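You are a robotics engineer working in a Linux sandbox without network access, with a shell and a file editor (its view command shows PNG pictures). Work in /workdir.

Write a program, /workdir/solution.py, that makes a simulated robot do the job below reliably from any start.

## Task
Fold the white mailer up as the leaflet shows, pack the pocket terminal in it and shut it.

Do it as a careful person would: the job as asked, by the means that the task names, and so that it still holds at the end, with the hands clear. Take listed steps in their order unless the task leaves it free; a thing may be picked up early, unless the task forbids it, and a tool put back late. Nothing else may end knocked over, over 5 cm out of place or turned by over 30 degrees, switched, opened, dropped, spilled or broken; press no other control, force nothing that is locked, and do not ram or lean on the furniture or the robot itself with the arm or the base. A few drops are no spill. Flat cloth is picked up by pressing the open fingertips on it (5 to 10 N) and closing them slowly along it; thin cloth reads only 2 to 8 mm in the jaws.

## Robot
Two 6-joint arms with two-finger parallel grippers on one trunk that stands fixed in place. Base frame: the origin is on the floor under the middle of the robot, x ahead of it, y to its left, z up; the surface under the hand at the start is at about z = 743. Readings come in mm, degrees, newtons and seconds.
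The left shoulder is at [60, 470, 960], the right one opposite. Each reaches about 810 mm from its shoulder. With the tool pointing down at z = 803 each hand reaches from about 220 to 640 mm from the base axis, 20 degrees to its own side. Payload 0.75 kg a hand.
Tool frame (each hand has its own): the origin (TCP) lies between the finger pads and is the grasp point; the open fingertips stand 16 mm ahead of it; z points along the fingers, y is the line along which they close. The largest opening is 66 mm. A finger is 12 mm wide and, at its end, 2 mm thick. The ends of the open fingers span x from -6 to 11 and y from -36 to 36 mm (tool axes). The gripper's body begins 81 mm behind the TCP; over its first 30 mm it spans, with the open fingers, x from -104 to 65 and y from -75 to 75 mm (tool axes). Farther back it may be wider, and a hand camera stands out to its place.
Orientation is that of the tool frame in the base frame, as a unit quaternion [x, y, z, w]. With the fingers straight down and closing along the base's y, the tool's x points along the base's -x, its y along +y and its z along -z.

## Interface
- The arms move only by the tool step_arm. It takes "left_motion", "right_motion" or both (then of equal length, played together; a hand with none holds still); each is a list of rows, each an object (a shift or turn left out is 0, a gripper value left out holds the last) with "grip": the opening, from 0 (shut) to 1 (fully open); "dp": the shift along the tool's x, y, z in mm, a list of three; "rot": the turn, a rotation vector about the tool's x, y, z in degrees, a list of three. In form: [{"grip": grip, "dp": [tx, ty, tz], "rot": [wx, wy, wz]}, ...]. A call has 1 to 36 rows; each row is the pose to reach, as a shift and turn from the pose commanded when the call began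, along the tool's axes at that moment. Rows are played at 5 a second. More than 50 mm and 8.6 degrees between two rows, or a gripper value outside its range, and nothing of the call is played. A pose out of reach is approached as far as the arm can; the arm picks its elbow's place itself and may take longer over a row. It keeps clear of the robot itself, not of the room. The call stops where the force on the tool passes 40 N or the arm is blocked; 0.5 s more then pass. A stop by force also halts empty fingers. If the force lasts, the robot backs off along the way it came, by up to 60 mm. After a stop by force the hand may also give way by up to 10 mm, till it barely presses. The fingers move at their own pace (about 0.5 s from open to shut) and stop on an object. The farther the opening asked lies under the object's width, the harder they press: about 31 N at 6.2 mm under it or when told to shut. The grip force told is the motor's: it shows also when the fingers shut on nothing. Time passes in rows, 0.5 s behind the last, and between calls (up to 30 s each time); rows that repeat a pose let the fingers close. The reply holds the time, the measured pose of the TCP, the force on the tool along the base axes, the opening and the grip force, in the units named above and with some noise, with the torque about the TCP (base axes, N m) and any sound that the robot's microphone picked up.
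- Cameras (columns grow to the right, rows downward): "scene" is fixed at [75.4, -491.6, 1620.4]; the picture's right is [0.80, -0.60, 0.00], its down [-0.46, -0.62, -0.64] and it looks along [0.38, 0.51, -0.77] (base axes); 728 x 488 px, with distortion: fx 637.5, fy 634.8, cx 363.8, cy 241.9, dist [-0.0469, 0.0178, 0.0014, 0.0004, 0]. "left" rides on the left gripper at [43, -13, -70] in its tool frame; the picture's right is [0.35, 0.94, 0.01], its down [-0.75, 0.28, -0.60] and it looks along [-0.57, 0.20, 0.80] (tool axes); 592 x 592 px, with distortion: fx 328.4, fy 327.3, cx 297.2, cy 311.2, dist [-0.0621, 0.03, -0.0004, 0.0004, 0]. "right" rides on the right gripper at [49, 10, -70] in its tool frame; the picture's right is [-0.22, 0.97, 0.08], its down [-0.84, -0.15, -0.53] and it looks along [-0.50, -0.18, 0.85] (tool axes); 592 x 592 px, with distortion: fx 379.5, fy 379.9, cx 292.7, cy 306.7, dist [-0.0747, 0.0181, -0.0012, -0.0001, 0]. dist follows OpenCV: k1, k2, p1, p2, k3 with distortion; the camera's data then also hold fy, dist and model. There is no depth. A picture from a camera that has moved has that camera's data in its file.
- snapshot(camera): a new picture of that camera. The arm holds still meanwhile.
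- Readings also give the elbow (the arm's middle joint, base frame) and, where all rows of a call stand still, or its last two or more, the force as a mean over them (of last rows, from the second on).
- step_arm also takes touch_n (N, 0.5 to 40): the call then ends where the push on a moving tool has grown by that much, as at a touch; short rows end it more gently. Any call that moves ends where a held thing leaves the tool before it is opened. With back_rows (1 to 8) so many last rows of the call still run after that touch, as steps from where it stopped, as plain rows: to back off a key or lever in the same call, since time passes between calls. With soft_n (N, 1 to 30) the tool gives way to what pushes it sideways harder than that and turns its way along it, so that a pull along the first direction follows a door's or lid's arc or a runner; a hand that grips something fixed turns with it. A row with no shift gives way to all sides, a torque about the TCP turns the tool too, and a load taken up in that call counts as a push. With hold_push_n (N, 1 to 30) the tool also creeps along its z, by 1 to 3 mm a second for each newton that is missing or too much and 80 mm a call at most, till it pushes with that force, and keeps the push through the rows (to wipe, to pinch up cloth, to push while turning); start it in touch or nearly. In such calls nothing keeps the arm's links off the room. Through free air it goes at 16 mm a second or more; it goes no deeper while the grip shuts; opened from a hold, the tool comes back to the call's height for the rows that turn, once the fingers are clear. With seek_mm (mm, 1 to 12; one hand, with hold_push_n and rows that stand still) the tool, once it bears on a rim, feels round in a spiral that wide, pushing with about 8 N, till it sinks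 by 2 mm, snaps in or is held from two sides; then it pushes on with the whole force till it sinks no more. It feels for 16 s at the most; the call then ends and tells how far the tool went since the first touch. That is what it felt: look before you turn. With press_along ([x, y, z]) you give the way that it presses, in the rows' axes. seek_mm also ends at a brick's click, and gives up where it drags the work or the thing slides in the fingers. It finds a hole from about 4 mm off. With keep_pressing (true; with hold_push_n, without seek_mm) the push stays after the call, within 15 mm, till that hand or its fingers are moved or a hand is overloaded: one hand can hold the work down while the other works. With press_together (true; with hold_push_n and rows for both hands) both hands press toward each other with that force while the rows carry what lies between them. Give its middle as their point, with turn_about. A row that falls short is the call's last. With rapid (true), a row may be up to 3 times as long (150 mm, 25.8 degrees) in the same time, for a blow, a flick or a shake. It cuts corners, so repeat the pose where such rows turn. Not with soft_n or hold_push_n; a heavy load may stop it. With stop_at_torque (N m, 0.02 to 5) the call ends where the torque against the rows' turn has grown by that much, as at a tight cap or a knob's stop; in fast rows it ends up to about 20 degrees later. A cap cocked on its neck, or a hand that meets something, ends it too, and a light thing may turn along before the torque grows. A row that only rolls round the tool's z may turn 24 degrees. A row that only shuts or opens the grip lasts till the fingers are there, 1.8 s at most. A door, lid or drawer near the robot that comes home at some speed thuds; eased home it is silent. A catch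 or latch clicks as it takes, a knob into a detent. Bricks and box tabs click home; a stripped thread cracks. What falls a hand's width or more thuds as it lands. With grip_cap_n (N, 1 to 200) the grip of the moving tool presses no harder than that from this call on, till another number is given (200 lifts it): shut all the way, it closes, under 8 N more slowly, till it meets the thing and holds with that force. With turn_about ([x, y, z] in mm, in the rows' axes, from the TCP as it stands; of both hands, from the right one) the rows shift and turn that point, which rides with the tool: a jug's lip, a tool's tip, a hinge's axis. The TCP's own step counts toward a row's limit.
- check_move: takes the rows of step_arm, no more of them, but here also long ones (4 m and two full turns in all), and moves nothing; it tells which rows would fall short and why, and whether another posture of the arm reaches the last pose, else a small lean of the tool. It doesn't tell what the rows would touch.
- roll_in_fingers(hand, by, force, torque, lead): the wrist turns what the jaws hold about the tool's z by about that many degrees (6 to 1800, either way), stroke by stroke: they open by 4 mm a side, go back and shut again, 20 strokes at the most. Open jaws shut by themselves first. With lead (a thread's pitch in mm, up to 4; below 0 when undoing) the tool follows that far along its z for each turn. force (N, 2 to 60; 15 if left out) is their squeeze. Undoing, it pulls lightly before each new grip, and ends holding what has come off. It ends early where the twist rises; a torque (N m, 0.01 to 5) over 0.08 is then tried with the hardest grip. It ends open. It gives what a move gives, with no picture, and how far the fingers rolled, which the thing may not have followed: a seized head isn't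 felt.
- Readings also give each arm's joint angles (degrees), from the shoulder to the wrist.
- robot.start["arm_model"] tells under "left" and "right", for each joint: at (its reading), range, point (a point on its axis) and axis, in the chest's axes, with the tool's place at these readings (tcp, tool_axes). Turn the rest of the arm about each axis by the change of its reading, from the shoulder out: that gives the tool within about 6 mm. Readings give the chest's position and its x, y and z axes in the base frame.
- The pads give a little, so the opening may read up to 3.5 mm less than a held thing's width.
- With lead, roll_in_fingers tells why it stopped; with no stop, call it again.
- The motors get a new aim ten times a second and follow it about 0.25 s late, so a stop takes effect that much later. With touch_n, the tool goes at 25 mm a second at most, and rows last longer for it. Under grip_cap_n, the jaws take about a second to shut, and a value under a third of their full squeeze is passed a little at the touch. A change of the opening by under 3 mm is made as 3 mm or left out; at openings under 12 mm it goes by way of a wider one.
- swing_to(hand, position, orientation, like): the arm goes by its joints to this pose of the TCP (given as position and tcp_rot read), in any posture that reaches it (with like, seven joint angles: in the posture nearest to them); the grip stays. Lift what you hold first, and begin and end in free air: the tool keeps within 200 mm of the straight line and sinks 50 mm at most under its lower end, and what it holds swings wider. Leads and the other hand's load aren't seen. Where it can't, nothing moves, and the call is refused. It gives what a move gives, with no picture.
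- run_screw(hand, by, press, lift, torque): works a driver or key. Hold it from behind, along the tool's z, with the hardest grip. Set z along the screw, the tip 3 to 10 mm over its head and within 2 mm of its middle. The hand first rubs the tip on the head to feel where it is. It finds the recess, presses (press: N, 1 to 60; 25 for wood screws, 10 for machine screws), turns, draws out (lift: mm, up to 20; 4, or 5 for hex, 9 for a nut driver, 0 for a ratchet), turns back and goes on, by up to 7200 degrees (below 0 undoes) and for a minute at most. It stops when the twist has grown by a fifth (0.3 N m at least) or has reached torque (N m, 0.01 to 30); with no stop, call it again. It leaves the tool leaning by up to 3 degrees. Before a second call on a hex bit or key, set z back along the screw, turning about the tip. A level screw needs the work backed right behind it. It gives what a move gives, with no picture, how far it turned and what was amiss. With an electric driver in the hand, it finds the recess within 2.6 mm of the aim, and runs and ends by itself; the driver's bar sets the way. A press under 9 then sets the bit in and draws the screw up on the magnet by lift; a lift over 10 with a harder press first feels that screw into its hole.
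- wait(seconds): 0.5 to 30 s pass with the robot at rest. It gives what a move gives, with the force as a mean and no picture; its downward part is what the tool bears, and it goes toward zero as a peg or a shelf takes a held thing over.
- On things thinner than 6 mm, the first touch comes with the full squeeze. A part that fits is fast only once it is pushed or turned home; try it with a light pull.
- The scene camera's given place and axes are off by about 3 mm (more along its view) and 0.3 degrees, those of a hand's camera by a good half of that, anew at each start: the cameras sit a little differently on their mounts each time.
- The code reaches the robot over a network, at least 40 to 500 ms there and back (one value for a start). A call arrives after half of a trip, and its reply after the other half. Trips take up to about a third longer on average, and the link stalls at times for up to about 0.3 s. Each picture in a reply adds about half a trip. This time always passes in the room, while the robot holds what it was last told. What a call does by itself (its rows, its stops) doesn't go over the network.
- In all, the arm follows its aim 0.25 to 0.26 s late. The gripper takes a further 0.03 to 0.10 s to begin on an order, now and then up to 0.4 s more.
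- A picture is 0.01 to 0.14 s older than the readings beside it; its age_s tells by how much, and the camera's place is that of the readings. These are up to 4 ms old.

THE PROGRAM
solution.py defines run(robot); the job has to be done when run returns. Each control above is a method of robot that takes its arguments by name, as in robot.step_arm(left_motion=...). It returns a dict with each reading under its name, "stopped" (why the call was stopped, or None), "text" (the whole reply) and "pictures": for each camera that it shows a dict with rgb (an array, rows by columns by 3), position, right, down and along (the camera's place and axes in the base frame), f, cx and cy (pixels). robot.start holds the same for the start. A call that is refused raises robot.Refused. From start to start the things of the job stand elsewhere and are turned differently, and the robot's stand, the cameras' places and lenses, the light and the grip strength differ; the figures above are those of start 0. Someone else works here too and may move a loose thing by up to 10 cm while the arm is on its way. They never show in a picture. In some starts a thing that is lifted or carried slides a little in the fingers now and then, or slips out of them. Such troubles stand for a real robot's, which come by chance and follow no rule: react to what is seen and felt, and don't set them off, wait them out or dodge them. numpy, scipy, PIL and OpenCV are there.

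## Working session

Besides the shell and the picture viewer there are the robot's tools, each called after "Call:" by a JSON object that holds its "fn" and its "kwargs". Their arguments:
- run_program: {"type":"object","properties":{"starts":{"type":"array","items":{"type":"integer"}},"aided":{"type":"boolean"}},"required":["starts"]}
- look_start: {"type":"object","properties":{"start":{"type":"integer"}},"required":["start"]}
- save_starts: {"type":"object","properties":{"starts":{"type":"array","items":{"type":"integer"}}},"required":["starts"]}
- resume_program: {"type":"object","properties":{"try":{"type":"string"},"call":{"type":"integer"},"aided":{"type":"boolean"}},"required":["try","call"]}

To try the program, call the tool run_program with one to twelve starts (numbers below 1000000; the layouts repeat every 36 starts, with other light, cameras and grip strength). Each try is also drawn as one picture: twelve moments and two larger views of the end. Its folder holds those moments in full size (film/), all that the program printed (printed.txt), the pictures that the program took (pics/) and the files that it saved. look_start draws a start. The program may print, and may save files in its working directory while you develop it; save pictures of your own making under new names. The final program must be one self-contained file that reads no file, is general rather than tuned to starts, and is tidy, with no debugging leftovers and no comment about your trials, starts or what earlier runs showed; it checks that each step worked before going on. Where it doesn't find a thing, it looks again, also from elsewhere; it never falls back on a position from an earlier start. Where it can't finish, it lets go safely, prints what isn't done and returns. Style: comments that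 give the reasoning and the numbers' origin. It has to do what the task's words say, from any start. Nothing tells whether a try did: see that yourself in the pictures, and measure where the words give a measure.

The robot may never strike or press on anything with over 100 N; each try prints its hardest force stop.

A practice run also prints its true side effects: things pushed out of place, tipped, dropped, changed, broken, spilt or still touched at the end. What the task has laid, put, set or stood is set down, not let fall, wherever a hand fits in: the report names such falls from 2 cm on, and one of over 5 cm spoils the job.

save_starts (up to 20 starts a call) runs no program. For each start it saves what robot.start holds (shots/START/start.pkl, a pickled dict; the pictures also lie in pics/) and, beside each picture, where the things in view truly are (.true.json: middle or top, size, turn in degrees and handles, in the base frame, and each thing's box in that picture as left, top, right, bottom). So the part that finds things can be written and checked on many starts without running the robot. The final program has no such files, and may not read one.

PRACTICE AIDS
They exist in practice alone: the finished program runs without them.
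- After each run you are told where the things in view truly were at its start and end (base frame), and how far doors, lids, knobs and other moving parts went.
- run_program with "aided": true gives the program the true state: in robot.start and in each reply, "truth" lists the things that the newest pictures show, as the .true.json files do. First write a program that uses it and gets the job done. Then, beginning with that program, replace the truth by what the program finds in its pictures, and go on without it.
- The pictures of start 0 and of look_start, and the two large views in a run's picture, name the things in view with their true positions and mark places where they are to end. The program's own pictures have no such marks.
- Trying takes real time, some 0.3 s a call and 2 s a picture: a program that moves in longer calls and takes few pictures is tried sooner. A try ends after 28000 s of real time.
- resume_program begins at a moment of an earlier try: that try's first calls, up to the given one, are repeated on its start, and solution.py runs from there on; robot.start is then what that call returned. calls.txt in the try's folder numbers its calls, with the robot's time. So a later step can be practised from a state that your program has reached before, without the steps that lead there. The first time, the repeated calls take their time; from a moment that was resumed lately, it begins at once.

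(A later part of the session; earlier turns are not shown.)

View /workdir/pics/leaf.png

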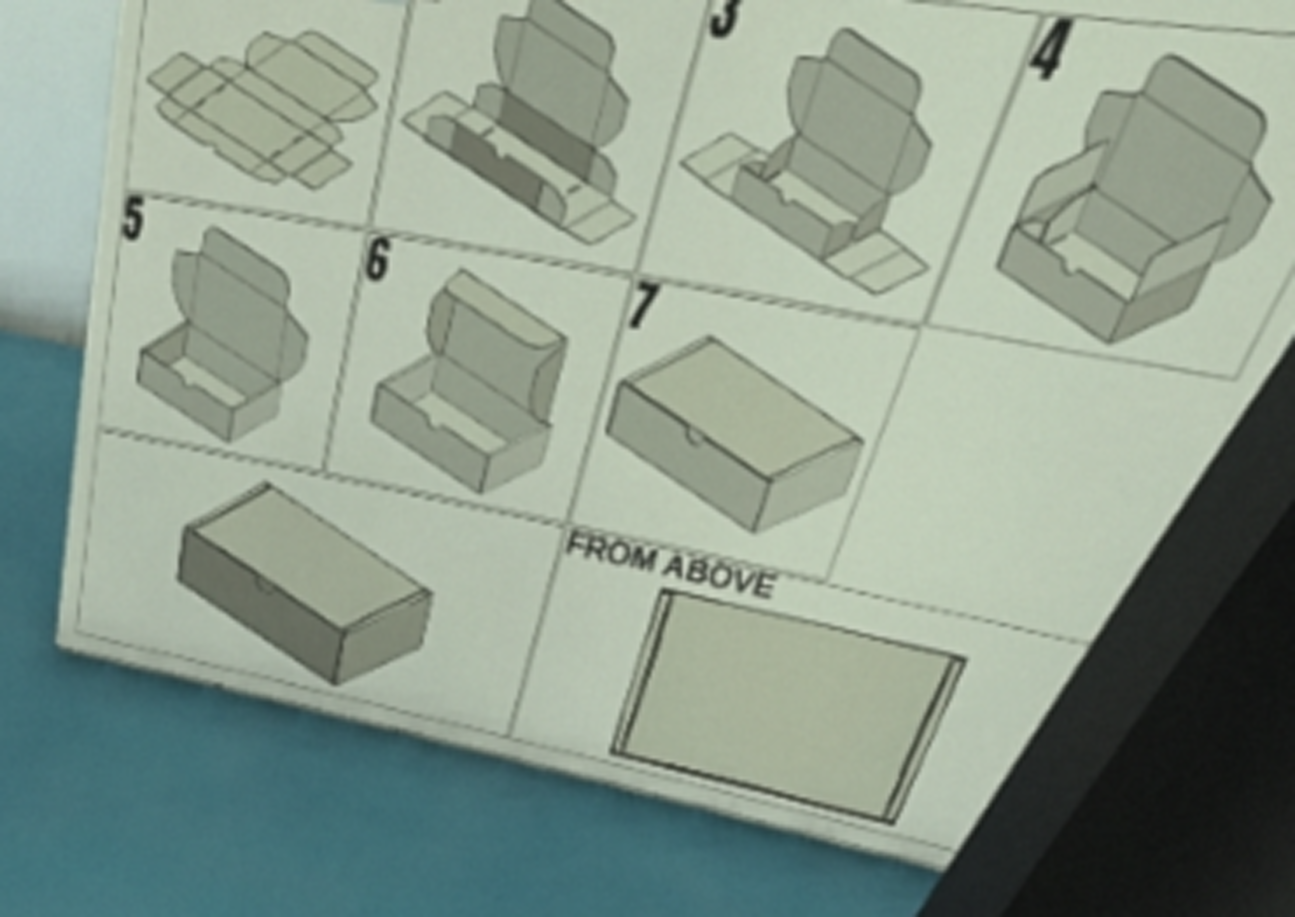

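```bash
mkdir -p /workdir/dev && cd /workdir && cat > dev/lib0.py <<'EOF'
import numpy as np, cv2, pickle, time
from scipy.spatial.transform import Rotation as Rot, Slerp
np.set_printoptions(precision=1, suppress=True, linewidth=200)
DOWN=np.diag([-1.,1,-1])
def rv(v): return Rot.from_rotvec(np.radians(v)).as_matrix()
def Rx(a): return rv([a,0,0])
def Ry(a): return rv([0,a,0])
def Rz(a): return rv([0,0,a])
def logR(R): return np.degrees(Rot.from_matrix(R).as_rotvec())
class Rig:
    def __init__(s,robot):
        s.r=robot; s.last=robot.start; s.log=[]
        s.cmd={h:s.read(h) for h in('left','right')}
        s.grip={h:min(1,s.last[h+'_width']/66) for h in('left','right')}
    def read(s,h):
        return np.array(s.last[h+'_position'],float),Rot.from_quat(s.last[h+'_tcp_rot']).as_matrix()
    def note(s,r,tag):
        s.last=r
        s.log.append(dict(tag=tag,r=r,cmd={h:(s.cmd[h][0].copy(),s.cmd[h][1].copy()) for h in s.cmd}))
        if r.get('stopped'): print('STOPPED',tag,r['stopped'])
        return r
    def swing(s,h,p,R,tag='swing'):
        r=s.r.swing_to(hand=h,position=[float(x) for x in p],orientation=Rot.from_matrix(R).as_quat().tolist())
        s.cmd[h]=(np.array(p,float),R); return s.note(r,tag)
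    def snap(s,c,tag='snap'):
        return s.note(s.r.snapshot(camera=c),tag)
    def play(s,paths,tag='play',**kw):
        n=max(len(v) for v in paths.values())
        for i in range(0,n,36):
            a={};end={}
            for h,P in paths.items():
                P=P+[P[-1]]*(n-len(P)); p0,R0=s.cmd[h]
                a[h+'_motion']=[dict(dp=(R0.T@(p-p0)).tolist(),rot=logR(R0.T@R).tolist(),grip=float(g)) for p,R,g in P[i:i+36]]
                end[h]=P[i:i+36][-1]
            r=s.r.step_arm(**a,**kw)
            for h,e in end.items(): s.cmd[h]=(np.array(e[0],float),e[1]); s.grip[h]=e[2]
            s.note(r,tag)
            if r['stopped']: break
        return r
    def line(s,h,p,R=None,g=None,step=30,turn=8):
        p0,R0=s.cmd[h]; p=np.array(p,float); R=R0 if R is None else R; g=s.grip[h] if g is None else g
        w=logR(R0.T@R); n=max(1,int(np.ceil(max(np.linalg.norm(p-p0)/step,np.linalg.norm(w)/turn))))
        return [(p0+(p-p0)*k/n,R0@rv(w*k/n),g) for k in range(1,n+1)]
    def go(s,h,p,R=None,g=None,step=30,tag='go',**kw):
        return s.play({h:s.line(h,p,R,g,step)},tag,**kw)
    def err(s,h):
        p,R=s.read(h); return p-s.cmd[h][0],logR(R@s.cmd[h][1].T)
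    def save(s): pickle.dump(s.log,open('log.pkl','wb'))
EOF
cat > dev/e1.py <<'EOF'
def run(robot):
    g=Rig(robot)
    import os
    print(os.getcwd(), list(robot.start.keys()))
    t=time.time()
    r=g.go('right',[330,-350,1000],DOWN); print(r['text'],list(r.keys()),list(r['pictures'].keys()),time.time()-t)
    t=time.time()
    r=g.swing('left',[330,350,1000],DOWN); print(r['text'],list(r['pictures'].keys()),time.time()-t)
    t=time.time()
    r=g.snap('scene'); print(r['text'],list(r.keys()),time.time()-t)
    print(robot.check_move(left_motion=[dict(dp=[0,-700,0])])['text'])
    for h,sg in(('left',1),('right',-1)):
        for p,R in [([330,20*sg,1020],Ry(25)@DOWN),([330,20*sg,950],Ry(15)@DOWN),([280,20*sg,900],DOWN),([280,60*sg,850],Rz(-50*sg)@DOWN),
                    ([330,100*sg,900],Rz(-90*sg)@DOWN),([330,100*sg,820],Rz(-90*sg)@Ry(-20)@DOWN),([400,100*sg,900],Rz(-130*sg)@DOWN),([330,350*sg,1000],DOWN)]:
            try:
                g.go(h,p,R); print(h,p,*g.err(h),g.last[h+'_contact_force'],g.last[h+'_joint angles'],g.last['time_s'])
                g.snap(h); print('   ',*g.err(h),g.last[h+'_contact_force'],g.last['time_s'])
            except robot.Refused as e: print('refused',e)
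        g.go(h,g.cmd[h][0],g=0); g.snap(h)
    g.save()
EOF
cat dev/lib0.py dev/e1.py > solution.py
```

```text
(no output)
```

Call:
{"fn": "run_program", "kwargs": {"starts": [0], "aided": true}}

```text
start 0: the program crashed; ended at 7 s after 6 calls; force stops 0; side effects: none; picture: runs/003_start0/film.png
truly, at the start (base frame, mm): white mailer middle [321.0, -31.0, 744.0], turned -92.0 degrees; pocket terminal middle [590.0, -297.0, 756.0], turned 93.0 degrees; white mailer inside top [325.0, -31.0, 745.0], turned -92.0 degrees; white mailer right inner wall middle [316.0, -209.0, 744.0], turned to 0.0 degrees (shut 90.0, open 0.0); white mailer right wall top middle [317.0, -181.0, 744.0], turned to 0.0 degrees (shut 90.0, open 0.0); white mailer left outer wall middle [325.0, 91.0, 744.0], turned to 0.0 degrees (shut 90.0, open 0.0); white mailer left back ear middle [405.0, 85.0, 744.0], turned to 0.0 degrees (shut 90.0, open 0.0); white mailer right outer wall middle [318.0, -153.0, 744.0], turned to 0.0 degrees (shut 90.0, open 0.0); white mailer left wall top middle [326.0, 120.0, 744.0], turned to 0.0 degrees (shut 90.0, open 0.0); white mailer back wall middle [404.0, -33.0, 744.0], turned to -0.0 degrees (shut 90.0, open 0.0); white mailer right back ear middle [399.0, -151.0, 744.0], turned to 0.0 degrees (shut 90.0, open 0.0); white mailer left inner wall middle [327.0, 147.0, 744.0], turned to 0.0 degrees (shut 90.0, open 0.0); white mailer left front ear middle [244.0, 89.0, 744.0], turned to -0.0 degrees (shut 90.0, open 0.0); white mailer front wall middle [240.0, -28.0, 744.0], turned to 0.0 degrees (shut 90.0, open 0.0); white mailer left lid wing middle [490.0, 71.0, 744.0], turned to 0.0 degrees (shut 90.0, open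 0.0); white mailer right front ear middle [238.0, -146.0, 744.0], turned to -0.0 degrees (shut 90.0, open 0.0)
truly, at the end (base frame, mm): white mailer middle [321.0, -31.0, 744.0], turned -92.0 degrees; pocket terminal middle [590.0, -297.0, 756.0], turned 93.0 degrees; white mailer inside top [325.0, -31.0, 745.0], turned -92.0 degrees; white mailer left outer wall middle [325.0, 91.0, 744.0], turned to 0.0 degrees (shut 90.0, open 0.0); white mailer left wall top middle [326.0, 120.0, 744.0], turned to 0.0 degrees (shut 90.0, open 0.0); white mailer left back ear middle [405.0, 85.0, 744.0], turned to 0.0 degrees (shut 90.0, open 0.0); white mailer right inner wall middle [316.0, -209.0, 744.0], turned to 0.0 degrees (shut 90.0, open 0.0); white mailer back wall middle [404.0, -33.0, 744.0], turned to -0.0 degrees (shut 90.0, open 0.0); white mailer left front ear middle [244.0, 89.0, 744.0], turned to -0.0 degrees (shut 90.0, open 0.0); white mailer left inner wall middle [327.0, 147.0, 744.0], turned to 0.0 degrees (shut 90.0, open 0.0); white mailer front wall middle [240.0, -28.0, 744.0], turned to 0.0 degrees (shut 90.0, open 0.0); white mailer right wall top middle [317.0, -181.0, 744.0], turned to 0.0 degrees (shut 90.0, open 0.0); white mailer left lid wing middle [490.0, 71.0, 744.0], turned to 0.0 degrees (shut 90.0, open 0.0); white mailer lid middle [484.0, -35.0, 744.0], turned to -0.0 degrees (shut 90.0, open 0.0); white mailer right outer wall middle [318.0, -153.0, 744.0], turned to 0.0 degrees (shut 90.0, open 0.0); white mailer right back ear middle [399.0, -151.0, 744.0], turned to 0.0 degrees (shut 90.0, open 0.0)
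truly, parts that move: white mailer right inner wall turns from 90 (shut) to 0 (open) degrees: 0 at the start, 0 to 0 on the way, 0 at the end; white mailer right wall top turns from 90 (shut) to 0 (open) degrees: 0 at the start, 0 to 0 on the way, 0 at the end; white mailer left outer wall turns from 90 (shut) to 0 (open) degrees: 0 at the start, 0 to 0 on the way, 0 at the end; white mailer left back ear turns from 90 (shut) to 0 (open) degrees: 0 at the start, 0 to 0 on the way, 0 at the end; white mailer right outer wall turns from 90 (shut) to 0 (open) degrees: 0 at the start, 0 to 0 on the way, 0 at the end; white mailer left wall top turns from 90 (shut) to 0 (open) degrees: 0 at the start, 0 to 0 on the way, 0 at the end; white mailer back wall turns from 90 (shut) to 0 (open) degrees: -0 at the start, -0 to -0 on the way, -0 at the end; white mailer right back ear turns from 90 (shut) to 0 (open) degrees: 0 at the start, 0 to 0 on the way, 0 at the end
ight_joint angles: [24.3, -10.0, 0.0, 113.0, 0.0, 77.3, 24.2]
right_elbow: [65.9, -467.0, 1265.9]
right joints allow a turn about the tool's z of: [150.0, -190.0]
chest position: [-0.1, -0.0, 960.1]
chest axes: [[1.0, 0.0, 0.0], [0.0, 1.0, 0.0], [0.0, 0.0, 1.0]] ['stopped', 'text', 'time_s', 'left_position', 'left_tcp_rot', 'left_contact_force', 'left_ft_torque', 'left_width', 'left_grasp_force', 'left_joint angles', 'left_elbow', 'right_position', 'right_tcp_rot', 'right_contact_force', 'right_ft_torque', 'right_width', 'right_grasp_force', 'right_joint angles', 'right_elbow', "right joints allow a turn about the tool's z of", 'chest position', 'chest axes', 'truth', 'pictures'] [] 0.45781970024108887
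time_s: 3.3
left_position: [329.5, 348.5, 994.8]
left_tcp_rot: [0.001, 1.0, 0.004, -0.009]
left_contact_force: [1.3, -1.2, 1.0]
left_ft_torque: [0.05, 0.04, 0.0]
left_width: 66.1
left_grasp_force: 0.0
left_joint angles: [24.3, -9.6, 0.0, 113.4, 0.0, 77.5, 24.2]
left_elbow: [68.0, 467.2, 1265.9]
right_position: [331.2, -347.9, 998.5]
right_tcp_rot: [-0.001, 1.0, -0.001, -0.002]
right_contact_force: [1.8, 1.6, 0.0]
right_ft_torque: [-0.04, 0.0, 0.0]
right_width: 66.1
right_grasp_force: 0.1
right_joint angles: [24.3, -10.1, 0.0, 113.1, 0.0, 77.3, 24.2]
right_elbow: [65.9, -467.0, 1265.9]
chest position: [-0.1, -0.0, 960.1]
chest axes: [[1.0, 0.0, 0.0], [0.0, 1.0, 0.0], [0.0, 0.0, 1.0]] [] 1.001439094543457
taken ['stopped', 'text', 'taken', 'truth', 'pictures'] 0.6728355884552002
left hand would fall short: row 1 (row 1: the arm is stretched; short by 333.0 mm and 0.0 degrees; no clear posture reaches the last pose from here)
left [330, 20, 1020] [ 2.9 18.4 -7.2] [ 0.2 -1.2  0.3] [-0.2, 0.3, -0.2] [50.7, 54.0, 0.0, 15.1, 22.2, 124.5, 61.5] 6.9
Traceback (most recent call last):
  File "solution.py", line 65, in run
    g.snap(h); print('   ',*g.err(h),g.last[h+'_contact_force'],g.last['time_s'])
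                            ~~~~~^^^
  File "solution.py", line 47, in err
    p,R=s.read(h); return p-s.cmd[h][0],logR(R@s.cmd[h][1].T)
        ~~~~~~^^^
  File "solution.py", line 16, in read
    return np.array(s.last[h+'_position'],float),Rot.from_quat(s.last[h+'_tcp_rot']).as_matrix()
                    ~~~~~~^^^^^^^^^^^^^^^
KeyError: 'left_position'
```

```bash
cd /workdir && python3 - <<'EOF'
s=open('dev/lib0.py').read()
s=s.replace("""        s.last=r
        s.log.append(dict(tag=tag,r=r,""","""        if 'left_position' in r: s.last=r
        s.log.append(dict(tag=tag,r=r,last={k:v for k,v in s.last.items() if k!='pictures'},""")
open('dev/lib0.py','w').write(s)
s=open('dev/e1.py').read()
s=s.replace("print(r['text'],list(r.keys()),list(r['pictures'].keys()),time.time()-t)","").replace("print(r['text'],list(r['pictures'].keys()),time.time()-t)","")
s=s.replace("g.snap(h); print('   ',*g.err(h),g.last[h+'_contact_force'],g.last['time_s'])","g.snap(h); g.snap('scene')")
s=s.replace("[330,20*sg,1020],Ry(25)@DOWN),([330,20*sg,950],Ry(15)@DOWN)","[280,80*sg,1080],Ry(15)@DOWN),([300,40*sg,980],Ry(15)@DOWN)")
open('dev/e1.py','w').write(s)
EOF
cat dev/lib0.py dev/e1.py > solution.py; ls runs/003_start0 runs/003_start0/*/; cat runs/003_start0/calls.txt
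```

```text
runs/003_start0:
calls.txt
film
film.png
pics
printed.txt
solution.py

runs/003_start0/film/:
00_0s.png
01_0s.png
02_0s.png
03_3s.png
04_3s.png
05_3s.png
06_3s.png
07_3s.png
08_3s.png
09_7s.png
10_7s.png
11_7s.png

runs/003_start0/pics/:
000_left.json
000_left.png
000_right.json
000_right.png
000_scene.json
000_scene.png
003_scene.json
003_scene.png
006_left.json
006_left.png
1 1.0 s step_arm
2 3.3 s swing_to
3 3.5 s snapshot
4 3.7 s check_move
5 6.9 s step_arm
6 7.0 s snapshot
```

Call:
{"fn": "run_program", "kwargs": {"starts": [0], "aided": true}}

```text
start 0: the program ran to its end; ended at 46 s after 56 calls; force stops 0; side effects: none; picture: runs/004_start0/film.png
truly, at the start (base frame, mm): white mailer middle [321.0, -31.0, 744.0], turned -92.0 degrees; pocket terminal middle [590.0, -297.0, 756.0], turned 93.0 degrees; white mailer inside top [325.0, -31.0, 745.0], turned -92.0 degrees; white mailer right inner wall middle [316.0, -209.0, 744.0], turned to 0.0 degrees (shut 90.0, open 0.0); white mailer right wall top middle [317.0, -181.0, 744.0], turned to 0.0 degrees (shut 90.0, open 0.0); white mailer left outer wall middle [325.0, 91.0, 744.0], turned to 0.0 degrees (shut 90.0, open 0.0); white mailer left back ear middle [405.0, 85.0, 744.0], turned to 0.0 degrees (shut 90.0, open 0.0); white mailer right outer wall middle [318.0, -153.0, 744.0], turned to 0.0 degrees (shut 90.0, open 0.0); white mailer left wall top middle [326.0, 120.0, 744.0], turned to 0.0 degrees (shut 90.0, open 0.0); white mailer back wall middle [404.0, -33.0, 744.0], turned to -0.0 degrees (shut 90.0, open 0.0); white mailer right back ear middle [399.0, -151.0, 744.0], turned to 0.0 degrees (shut 90.0, open 0.0); white mailer left inner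 wall middle [327.0, 147.0, 744.0], turned to 0.0 degrees (shut 90.0, open 0.0); white mailer left front ear middle [244.0, 89.0, 744.0], turned to -0.0 degrees (shut 90.0, open 0.0); white mailer front wall middle [240.0, -28.0, 744.0], turned to 0.0 degrees (shut 90.0, open 0.0); white mailer left lid wing middle [490.0, 71.0, 744.0], turned to 0.0 degrees (shut 90.0, open 0.0); white mailer right front ear middle [238.0, -146.0, 744.0], turned to -0.0 degrees (shut 90.0, open 0.0)
truly, at the end (base frame, mm): white mailer middle [321.0, -31.0, 744.0], turned -92.0 degrees; pocket terminal middle [590.0, -297.0, 756.0], turned 93.0 degrees; white mailer inside top [325.0, -31.0, 745.0], turned -92.0 degrees; white mailer right inner wall middle [316.0, -209.0, 744.0], turned to 0.0 degrees (shut 90.0, open 0.0); white mailer right wall top middle [317.0, -181.0, 744.0], turned to 0.0 degrees (shut 90.0, open 0.0); white mailer left inner wall middle [327.0, 147.0, 744.0], turned to 0.0 degrees (shut 90.0, open 0.0); white mailer right outer wall middle [318.0, -153.0, 744.0], turned to 0.0 degrees (shut 90.0, open 0.0); white mailer right back ear middle [399.0, -151.0, 744.0], turned to 0.0 degrees (shut 90.0, open 0.0); stripe reader middle [261.0, -553.0, 747.0], turned -34.0 degrees; white mailer left wall top middle [326.0, 120.0, 744.0], turned to 0.0 degrees (shut 90.0, open 0.0); white mailer right front ear middle [238.0, -146.0, 744.0], turned to -0.0 degrees (shut 90.0, open 0.0); flat battery middle [468.0, -536.0, 748.0], turned -43.0 degrees; round speaker middle [307.0, -593.0, 747.0], turned -73.0 degrees; white mailer left outer wall middle [325.0, 91.0, 744.0], turned to 0.0 degrees (shut 90.0, open 0.0); white mailer right lid wing middle [483.0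, -142.0, 744.0], turned to 0.0 degrees (shut 90.0, open 0.0); white mailer left front ear middle [244.0, 89.0, 744.0], turned to -0.0 degrees (shut 90.0, open 0.0)
truly, parts that move: white mailer right inner wall turns from 90 (shut) to 0 (open) degrees: 0 at the start, 0 to 0 on the way, 0 at the end; white mailer right wall top turns from 90 (shut) to 0 (open) degrees: 0 at the start, 0 to 0 on the way, 0 at the end; white mailer left outer wall turns from 90 (shut) to 0 (open) degrees: 0 at the start, 0 to 0 on the way, 0 at the end; white mailer left back ear turns from 90 (shut) to 0 (open) degrees: 0 at the start, 0 to 0 on the way, 0 at the end; white mailer right outer wall turns from 90 (shut) to 0 (open) degrees: 0 at the start, 0 to 0 on the way, 0 at the end; white mailer left wall top turns from 90 (shut) to 0 (open) degrees: 0 at the start, 0 to 0 on the way, 0 at the end; white mailer back wall turns from 90 (shut) to 0 (open) degrees: -0 at the start, -0 to -0 on the way, -0 at the end; white mailer right back ear turns from 90 (shut) to 0 (open) degrees: 0 at the start, 0 to 0 on the way, 0 at the end
sition', 'left_tcp_rot', 'left_contact_force', 'left_ft_torque', 'left_width', 'left_grasp_force', 'left_joint angles', 'left_elbow', 'right_position', 'right_tcp_rot', 'right_contact_force', 'right_ft_torque', 'right_width', 'right_grasp_force', 'right_joint angles', 'right_elbow', 'chest position', 'chest axes', 'truth', 'pictures', 'arm_model']
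taken ['stopped', 'text', 'taken', 'truth', 'pictures'] 0.6022474765777588
left hand would fall short: row 1 (row 1: the arm is stretched; short by 333.0 mm and 0.0 degrees; no clear posture reaches the last pose from here)
left [280, 80, 1080] [ 0.9  2.8 -9.3] [ 1.   0.6 -0.1] [-2.0, 3.4, -2.3] [54.9, 25.6, 0.0, 53.3, 13.0, 110.6, 58.4] 6.3
left [300, 40, 980] [ 2.6  2.6 -5.1] [0.5 0.6 0.5] [0.0, 0.5, 1.2] [55.4, 35.1, 0.0, 55.6, 12.7, 98.5, 56.8] 8.2
left [280, 20, 900] [ -1.1   2.7 -15.4] [ 1.6  1.1 -0.1] [1.5, -2.9, -0.7] [63.8, 34.4, 0.0, 73.0, 0.4, 74.6, 63.5] 9.9
left [280, 60, 850] [ -4.9   1.9 -15.8] [1.7 0.7 0.1] [0.8, -3.7, -0.1] [62.3, 31.7, 0.0, 88.3, -0.2, 62.0, 12.4] 12.4
left [330, 100, 900] [ -5.2   4.8 -18.8] [2.2 1.5 0.5] [0.4, 0.1, -1.3] [54.1, 26.2, 0.0, 87.8, -0.1, 68.7, -35.5] 14.5
left [330, 100, 820] [-2.3  0.9 -2.8] [ 0.9  0.3 -0.5] [0.5, -0.6, 0.9] [48.5, 25.3, 0.0, 106.5, 22.2, 36.0, -58.6] 16.2
left [400, 100, 900] [ -5.1   4.2 -10.2] [0.9 0.9 0.7] [-2.6, 2.8, -0.8] [47.5, 33.2, 0.0, 74.0, 0.1, 74.1, -81.9] 18.5
left [330, 350, 1000] [-0.1 -2.9 -4.9] [ 0.5  1.  -0.9] [2.4, -0.5, 1.3] [24.5, -9.5, 0.0, 113.2, 0.0, 77.5, 23.6] 23.0
right [280, -80, 1080] [ 1.3 -2.3 -1.9] [-0.8 -0.7 -0.1] [-1.9, -3.2, -1.9] [55.2, 25.4, 0.0, 51.9, 12.1, 111.2, 59.1] 27.6
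right [300, -40, 980] [ 3.1 -1.4  1.9] [-0.6 -0.7 -0.8] [0.0, -0.5, 0.0] [55.8, 34.8, 0.0, 54.6, 11.8, 98.9, 57.6] 29.5
right [280, -20, 900] [ 1.8 -0.6 -8.1] [-1.3  0.5  0.2] [1.8, 2.8, 0.5] [63.8, 34.2, 0.0, 72.0, -0.2, 75.2, 63.7] 31.2
right [280, -60, 850] [ 0.7 -1.2 -8.5] [-1.3  0.1 -0.2] [0.9, 3.0, 0.4] [61.9, 31.2, 0.0, 87.6, -0.6, 62.4, 12.3] 33.7
right [330, -100, 900] [ -2.3  -3.2 -11.5] [-1.6  0.3 -0.4] [1.1, 1.0, -1.2] [54.2, 25.6, 0.0, 87.3, -0.8, 68.7, -35.2] 35.8
right [330, -100, 820] [3.  1.4 4.7] [-0.5 -0.7  0.5] [-0.1, 0.3, 1.2] [48.3, 24.8, 0.0, 105.7, 21.3, 36.4, -58.1] 37.5
right [400, -100, 900] [ 0.4 -2.1 -0.4] [-0.3 -0.1 -0.3] [-2.0, -2.6, 0.0] [47.3, 32.8, 0.0, 72.8, -0.3, 74.5, -82.4] 40.0
right [330, -350, 1000] [ 1.2  2.8 -1.2] [-0.1 -0.1  0.8] [1.6, 1.2, 0.6] [24.4, -10.2, 0.0, 113.2, -0.1, 77.0, 23.6] 44.5
```

```bash
cd /workdir && ls runs/004_start0 && cat > dev/mont.py <<'EOF'
import sys,glob,cv2,numpy as np,os
def mont(files,out,cols=4,w=480):
    ims=[]
    for f in files:
        a=cv2.imread(f) if isinstance(f,str) else f
        a=cv2.resize(a,(w,int(a.shape[0]*w/a.shape[1])),interpolation=cv2.INTER_AREA if w<a.shape[1] else cv2.INTER_CUBIC)
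        if isinstance(f,str): cv2.putText(a,os.path.basename(f)[:-4],(4,16),0,0.5,(0,255,255),1)
        ims.append(a)
    while len(ims)%cols: ims.append(np.zeros((10,w,3),np.uint8))
    rows=[]
    for i in range(0,len(ims),cols):
        H=max(a.shape[0] for a in ims[i:i+cols])
        rows.append(np.hstack([np.pad(a,((0,H-a.shape[0]),(0,0),(0,0))) for a in ims[i:i+cols]]))
    cv2.imwrite(out,np.vstack(rows))
if __name__=='__main__':
    mont(sys.argv[3:],'/workdir/pics/m.png',int(sys.argv[1]),int(sys.argv[2]))
EOF
python3 dev/mont.py 5 380 runs/004_start0/pics/*left.png runs/004_start0/pics/*right.png
```

```text
calls.txt
film
film.png
log.pkl
pics
printed.txt
solution.py
```

View /workdir/pics/m.png

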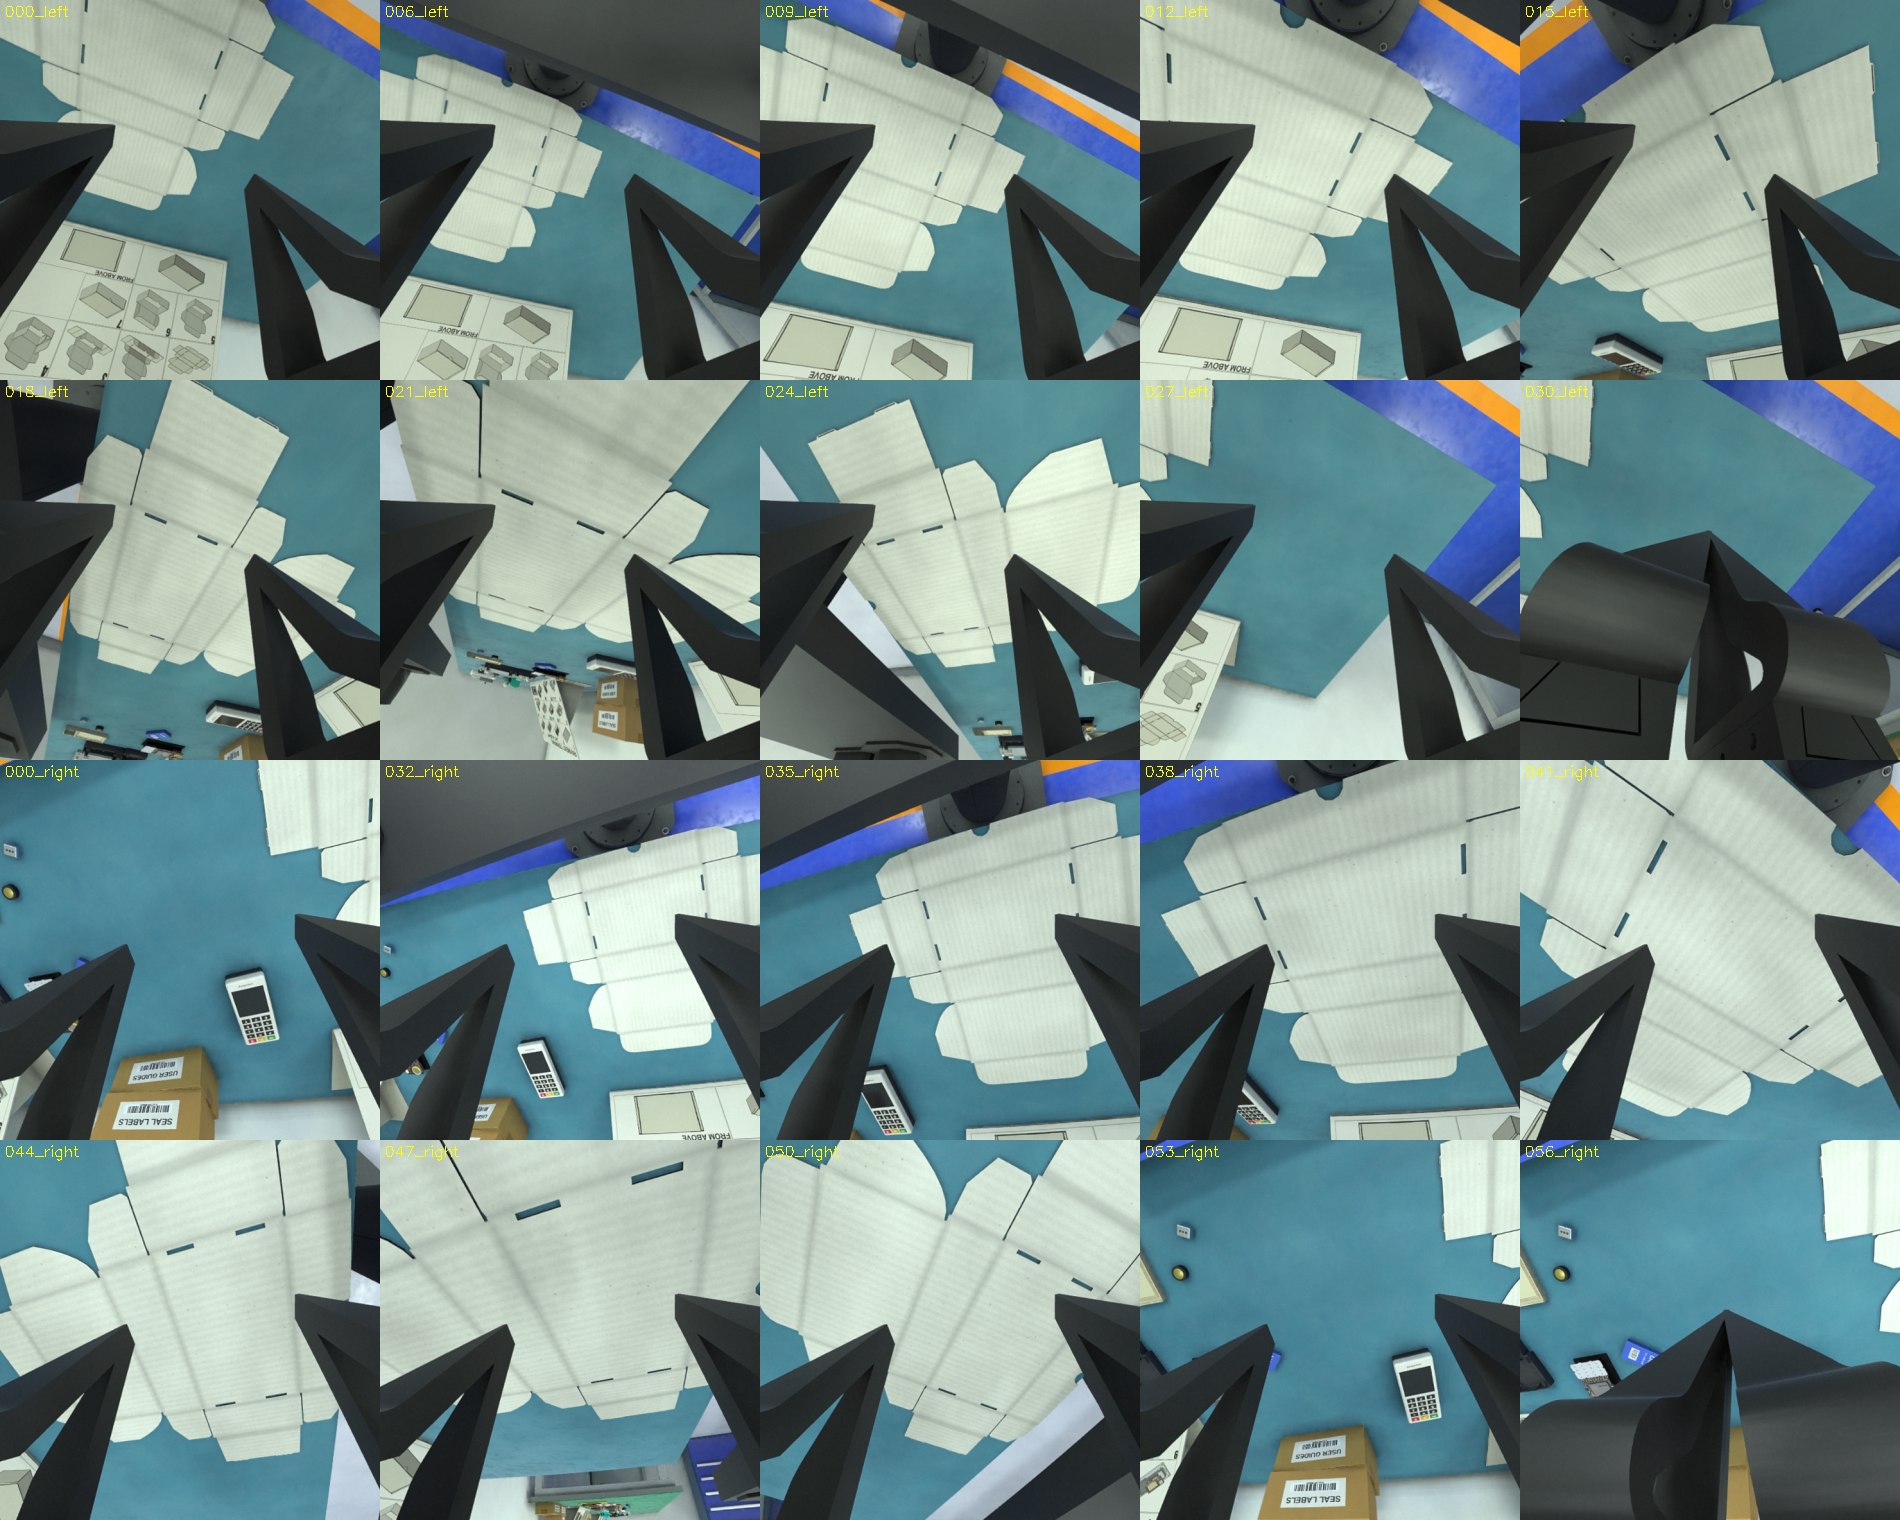

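```bash
cd /workdir && cat > dev/u.py <<'EOF'
import sys; sys.path.insert(0,'/workdir/dev')
from lib0 import *
import json,glob
from mont import mont
def camRP(p): return np.array([p['right'],p['down'],p['along']],float).T, np.array(p['position'],float)
def proj(p,X,R=None,c=None):
    if R is None: R,c=camRP(p)
    Y=(np.asarray(X,float)-c)@R
    x=Y[...,0]/Y[...,2];y=Y[...,1]/Y[...,2];k1,k2,p1,p2,k3=p['dist'];r=x*x+y*y
    s=1+k1*r+k2*r*r+k3*r**3
    return np.stack([p['f']*(x*s+2*p1*x*y+p2*(r+2*x*x))+p['cx'],p['fy']*(y*s+p1*(r+2*y*y)+2*p2*x*y)+p['cy']],-1)
def truth(s):
    T={}
    for c in ['scene','left','right']:
        for t in json.load(open(f'/workdir/shots/{s}/pics/000_{c}.true.json'))['things']: T[t['name'].replace('white mailer ','')]=t
    return T
EOF
python3 - <<'EOF'
import sys; sys.path.insert(0,'/workdir/dev')
from u import *
# average the true pivots over all starts in the box frame
acc={}
for s in range(36):
    T=truth(s);m=T['white mailer'];c=np.array(m['centre'][:2])
    L=[];
    for a,b in(('left inner wall','right inner wall'),('left wall top','right wall top'),('left outer wall','right outer wall'),('left back ear','right back ear')):
        if a in T and b in T:
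            for k in('centre','pivot'):L.append(np.array(T[b][k][:2])-T[a][k][:2])
    d=np.sum(L,0);d/=np.linalg.norm(d);R=np.array([d,[-d[1],d[0]]])
    for n,t in T.items():
        if 'pivot' in t:
            for k in('centre','pivot','handles'):
                if k in t: acc.setdefault((n,k),[]).append(R@(np.ravel(t[k])[:2]-c))
    if 'inside' in T: acc.setdefault(('inside','top'),[]).append(R@(np.ravel(T['inside']['top'])[:2]-c))
for k in sorted(acc): print(k,np.mean(acc[k],0),np.std(acc[k],0),len(acc[k]))
log=pickle.load(open('/workdir/runs/004_start0/log.pkl','rb'))
p=[l['r']['pictures']['scene'] for l in log if 'scene' in l['r']['pictures']][0]
u,v=np.meshgrid(np.arange(-230,230,1/3),np.arange(290,-130,-1/3))
X=np.stack([u,v,0*u],-1)@Rz(-91.7).T+[321.3,-30.7,744.7]
m=proj(p,X).astype(np.float32)
a=cv2.remap(p['rgb'][...,::-1],m,None,cv2.INTER_CUBIC)
for x in range(-200,230,50): cv2.line(a,((x+230)*3,0),((x+230)*3,2000),(0,0,255),1); cv2.putText(a,str(x),((x+230)*3,12),0,.5,(0,255,255))
for y in range(-100,290,50): cv2.line(a,(0,(290-y)*3),(2000,(290-y)*3),(0,0,255),1); cv2.putText(a,str(y),(0,(290-y)*3),0,.5,(0,255,255))
cv2.imwrite('/workdir/pics/m.png',a)
print(log[2]['r']['truth'][:2] if isinstance(log[2]['r']['truth'],list) else log[2]['r']['truth'].keys())
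EOF
```

```text
<stdin>:11: RuntimeWarning: invalid value encountered in scalar divide
Traceback (most recent call last):
  File "<stdin>", line 11, in <module>
IndexError: invalid index to scalar variable.
```

View /workdir/pics/m.png

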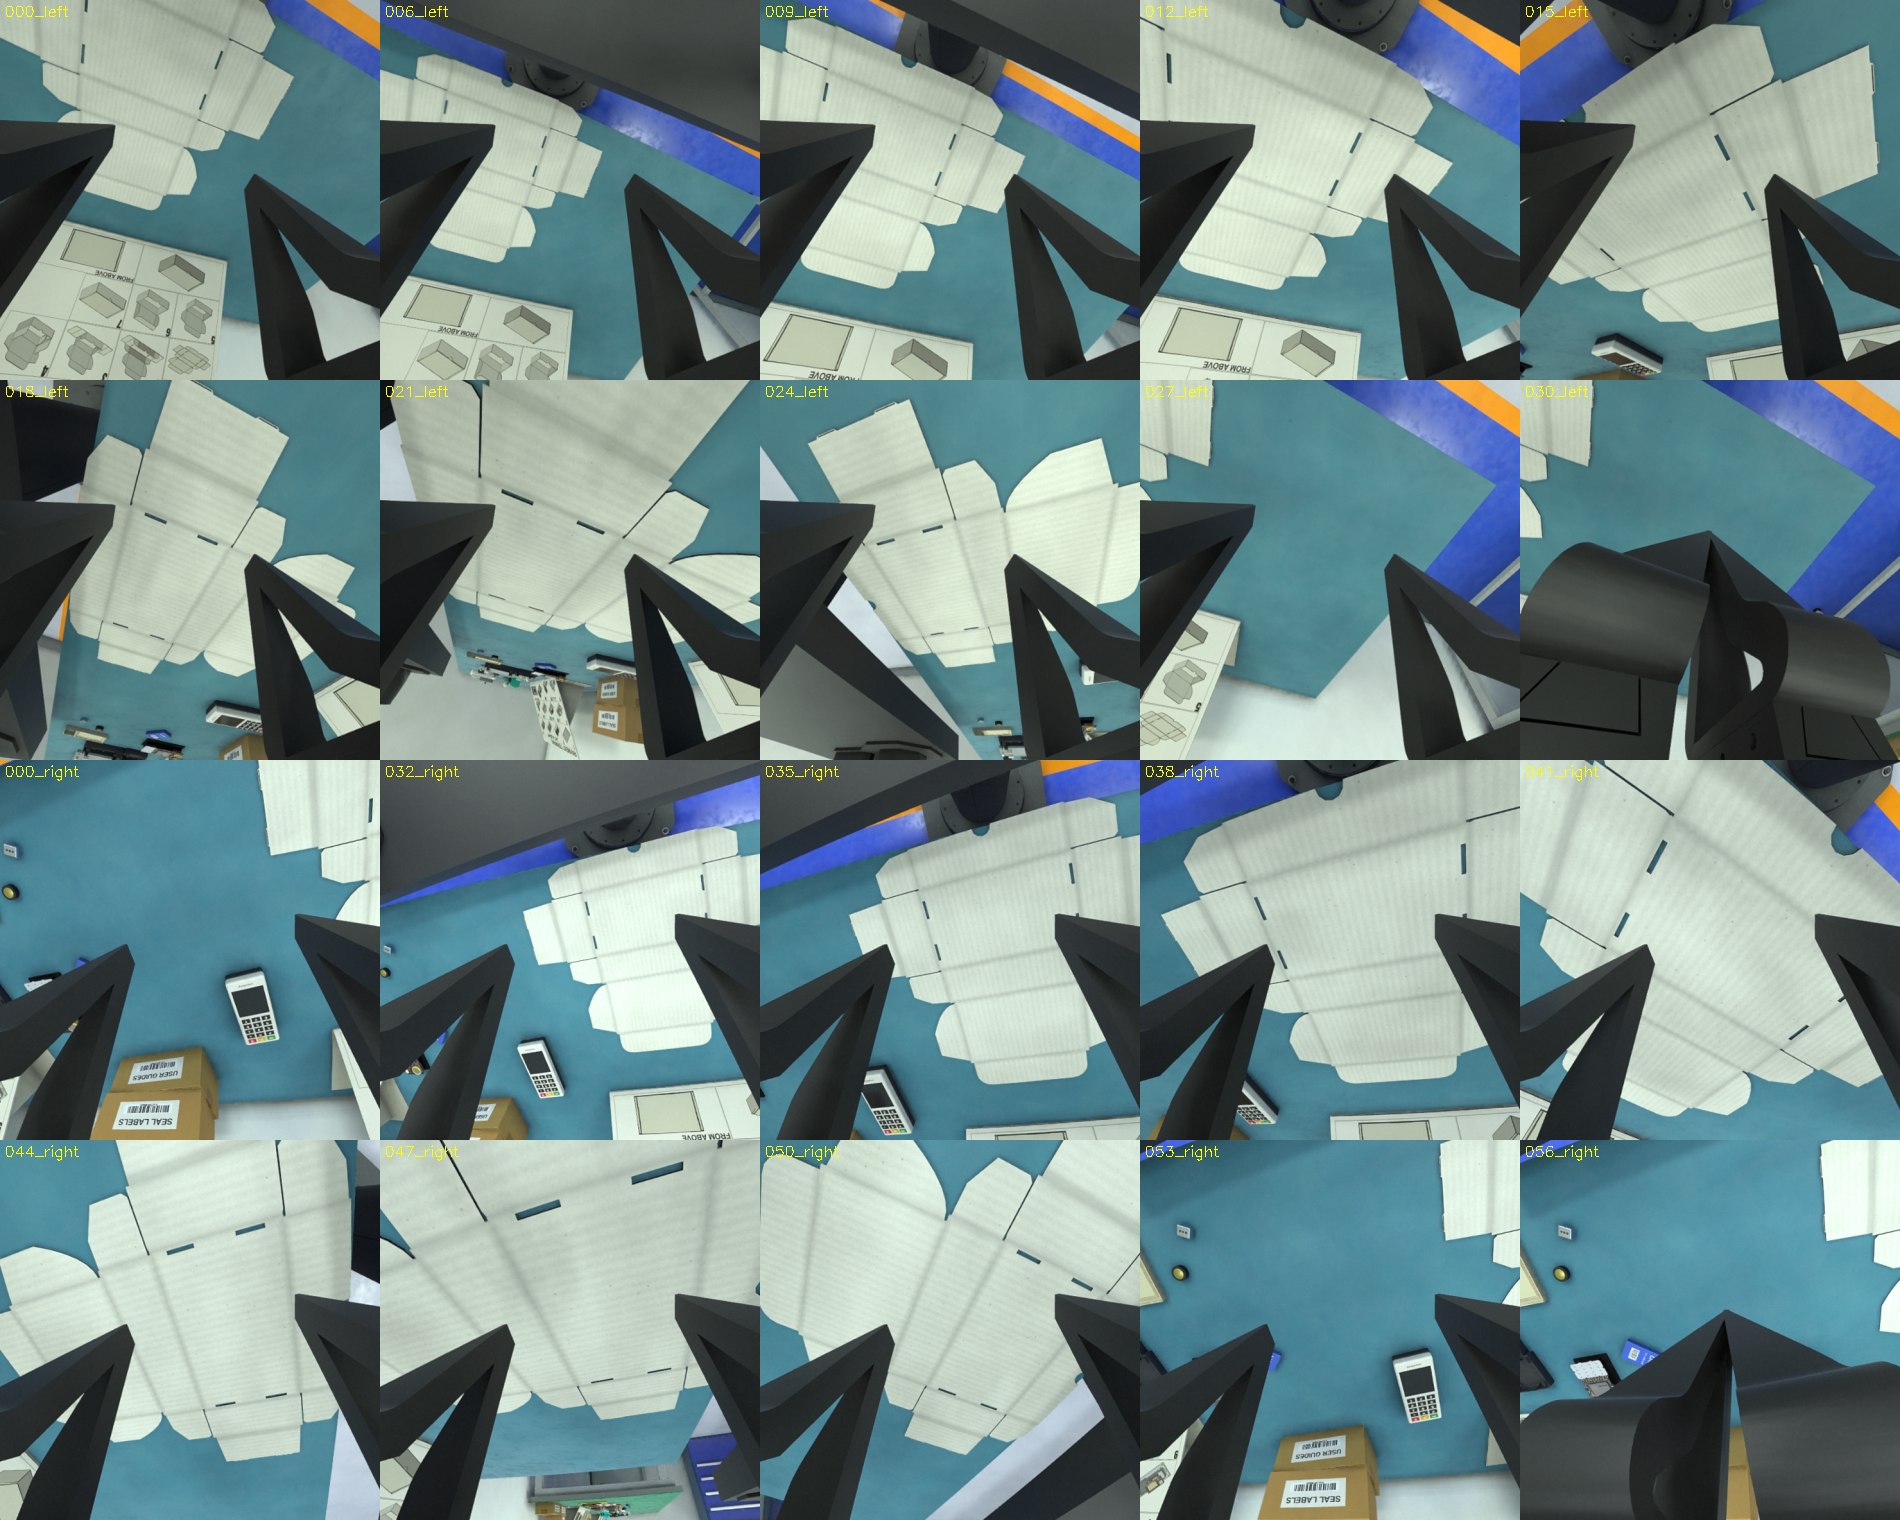

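```bash
cd /workdir && rm -f pics/m.png; python3 - <<'EOF'
import sys; sys.path.insert(0,'/workdir/dev')
from u import *
acc={}
for s in range(36):
    T=truth(s);m=T['white mailer'];c=np.array(m['centre'][:2])
    R=Rz(m['yaw'])[:2,:2].T
    for n,t in T.items():
        if 'pivot' in t:
            for k in('centre','pivot','handles'):
                if k in t:
                    q=R@(np.ravel(t[k])[:2]-c)
                    if 'left' in n: q[0]*=-1
                    acc.setdefault((n.replace('left ','').replace('right ',''),k),[]).append(q)
    if 'inside' in T: acc.setdefault(('inside','top'),[]).append(R@(np.ravel(T['inside']['top'])[:2]-c))
for k in sorted(acc): print(k,np.mean(acc[k],0),np.std(acc[k],0),len(acc[k]))
log=pickle.load(open('/workdir/runs/004_start0/log.pkl','rb'))
p=[l['r']['pictures']['scene'] for l in log if 'scene' in l['r']['pictures']][0]
u,v=np.meshgrid(np.arange(-230,230,1/2),np.arange(290,-130,-1/2))
X=np.stack([u,v,0*u],-1)@Rz(-91.7).T+[321.3,-30.7,744.7]
m=proj(p,X).astype(np.float32)
a=cv2.remap(p['rgb'][...,::-1],m,None,cv2.INTER_CUBIC)
for x in range(-200,230,50): cv2.line(a,((x+230)*2,0),((x+230)*2,2000),(0,0,255),1); cv2.putText(a,str(x),((x+230)*2,12),0,.5,(0,255,255))
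for y in range(-100,290,50): cv2.line(a,(0,(290-y)*2),(2000,(290-y)*2),(0,0,255),1); cv2.putText(a,str(y),(0,(290-y)*2),0,.5,(0,255,255))
cv2.imwrite('/workdir/pics/m.png',a)
print(log[2]['r']['truth'][:1] if isinstance(log[2]['r']['truth'],list) else log[2]['r']['truth'].keys())
EOF
```

```text
('back ear', 'centre') [117.8  80.4] [0.6 0.7] 62
('back ear', 'handles') [137.4  76.5] [0.5 0.8] 62
('back ear', 'pivot') [93.4 82.5] [0.7 0.7] 62
('back wall', 'centre') [-0.  82.3] [0.7 0.4] 36
('back wall', 'pivot') [ 0.1 56. ] [0.6 0.4] 36
('front ear', 'centre') [117.8 -80.6] [0.6 0.7] 57
('front ear', 'handles') [137.4 -76.6] [0.5 0.8] 57
('front ear', 'pivot') [ 93.4 -82.5] [0.5 0.6] 57
('front wall', 'centre') [  0.2 -81.7] [0.6 0.5] 29
('front wall', 'pivot') [  0.1 -55.9] [0.5 0.4] 29
('inner wall', 'centre') [178.2   0. ] [0.4 0.9] 63
('inner wall', 'handles') [196.  -0.] [0.4 1. ] 63
('inner wall', 'pivot') [152.6   0. ] [0.4 0.8] 63
('inside', 'top') [0. 4.] [0.4 0.3] 36
('lid', 'centre') [ -0.1 162.9] [1.1 0.5] 21
('lid', 'pivot') [ -0.  108.1] [0.7 0.4] 21
('lid wing', 'centre') [106.8 165.1] [0.9 0.7] 39
('lid wing', 'handles') [123.6 177.2] [1.1 0.8] 39
('lid wing', 'pivot') [ 87.6 162. ] [1.  0.6] 39
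('outer wall', 'centre') [122.   0.] [0.4 0.8] 67
('outer wall', 'pivot') [95.8 -0. ] [0.4 0.6] 67
('tuck flap', 'centre') [ -0.1 240.7] [1.4 0.5] 6
('tuck flap', 'handles') [ -0.  255.7] [1.4 0.4] 6
('tuck flap', 'pivot') [ -0.1 217.7] [1.4 0.4] 6
('wall top', 'centre') [150.3   0. ] [0.4 0.8] 64
('wall top', 'pivot') [147.8  -0. ] [0.5 0.8] 64
[{'name': 'white mailer', 'centre': [321.0, -31.0, 744.0], 'size': [191.0, 112.0, 2.0], 'yaw': -92.0, 'tilt': 0, 'foot_top_z': [743.0, 745.0]}]
```

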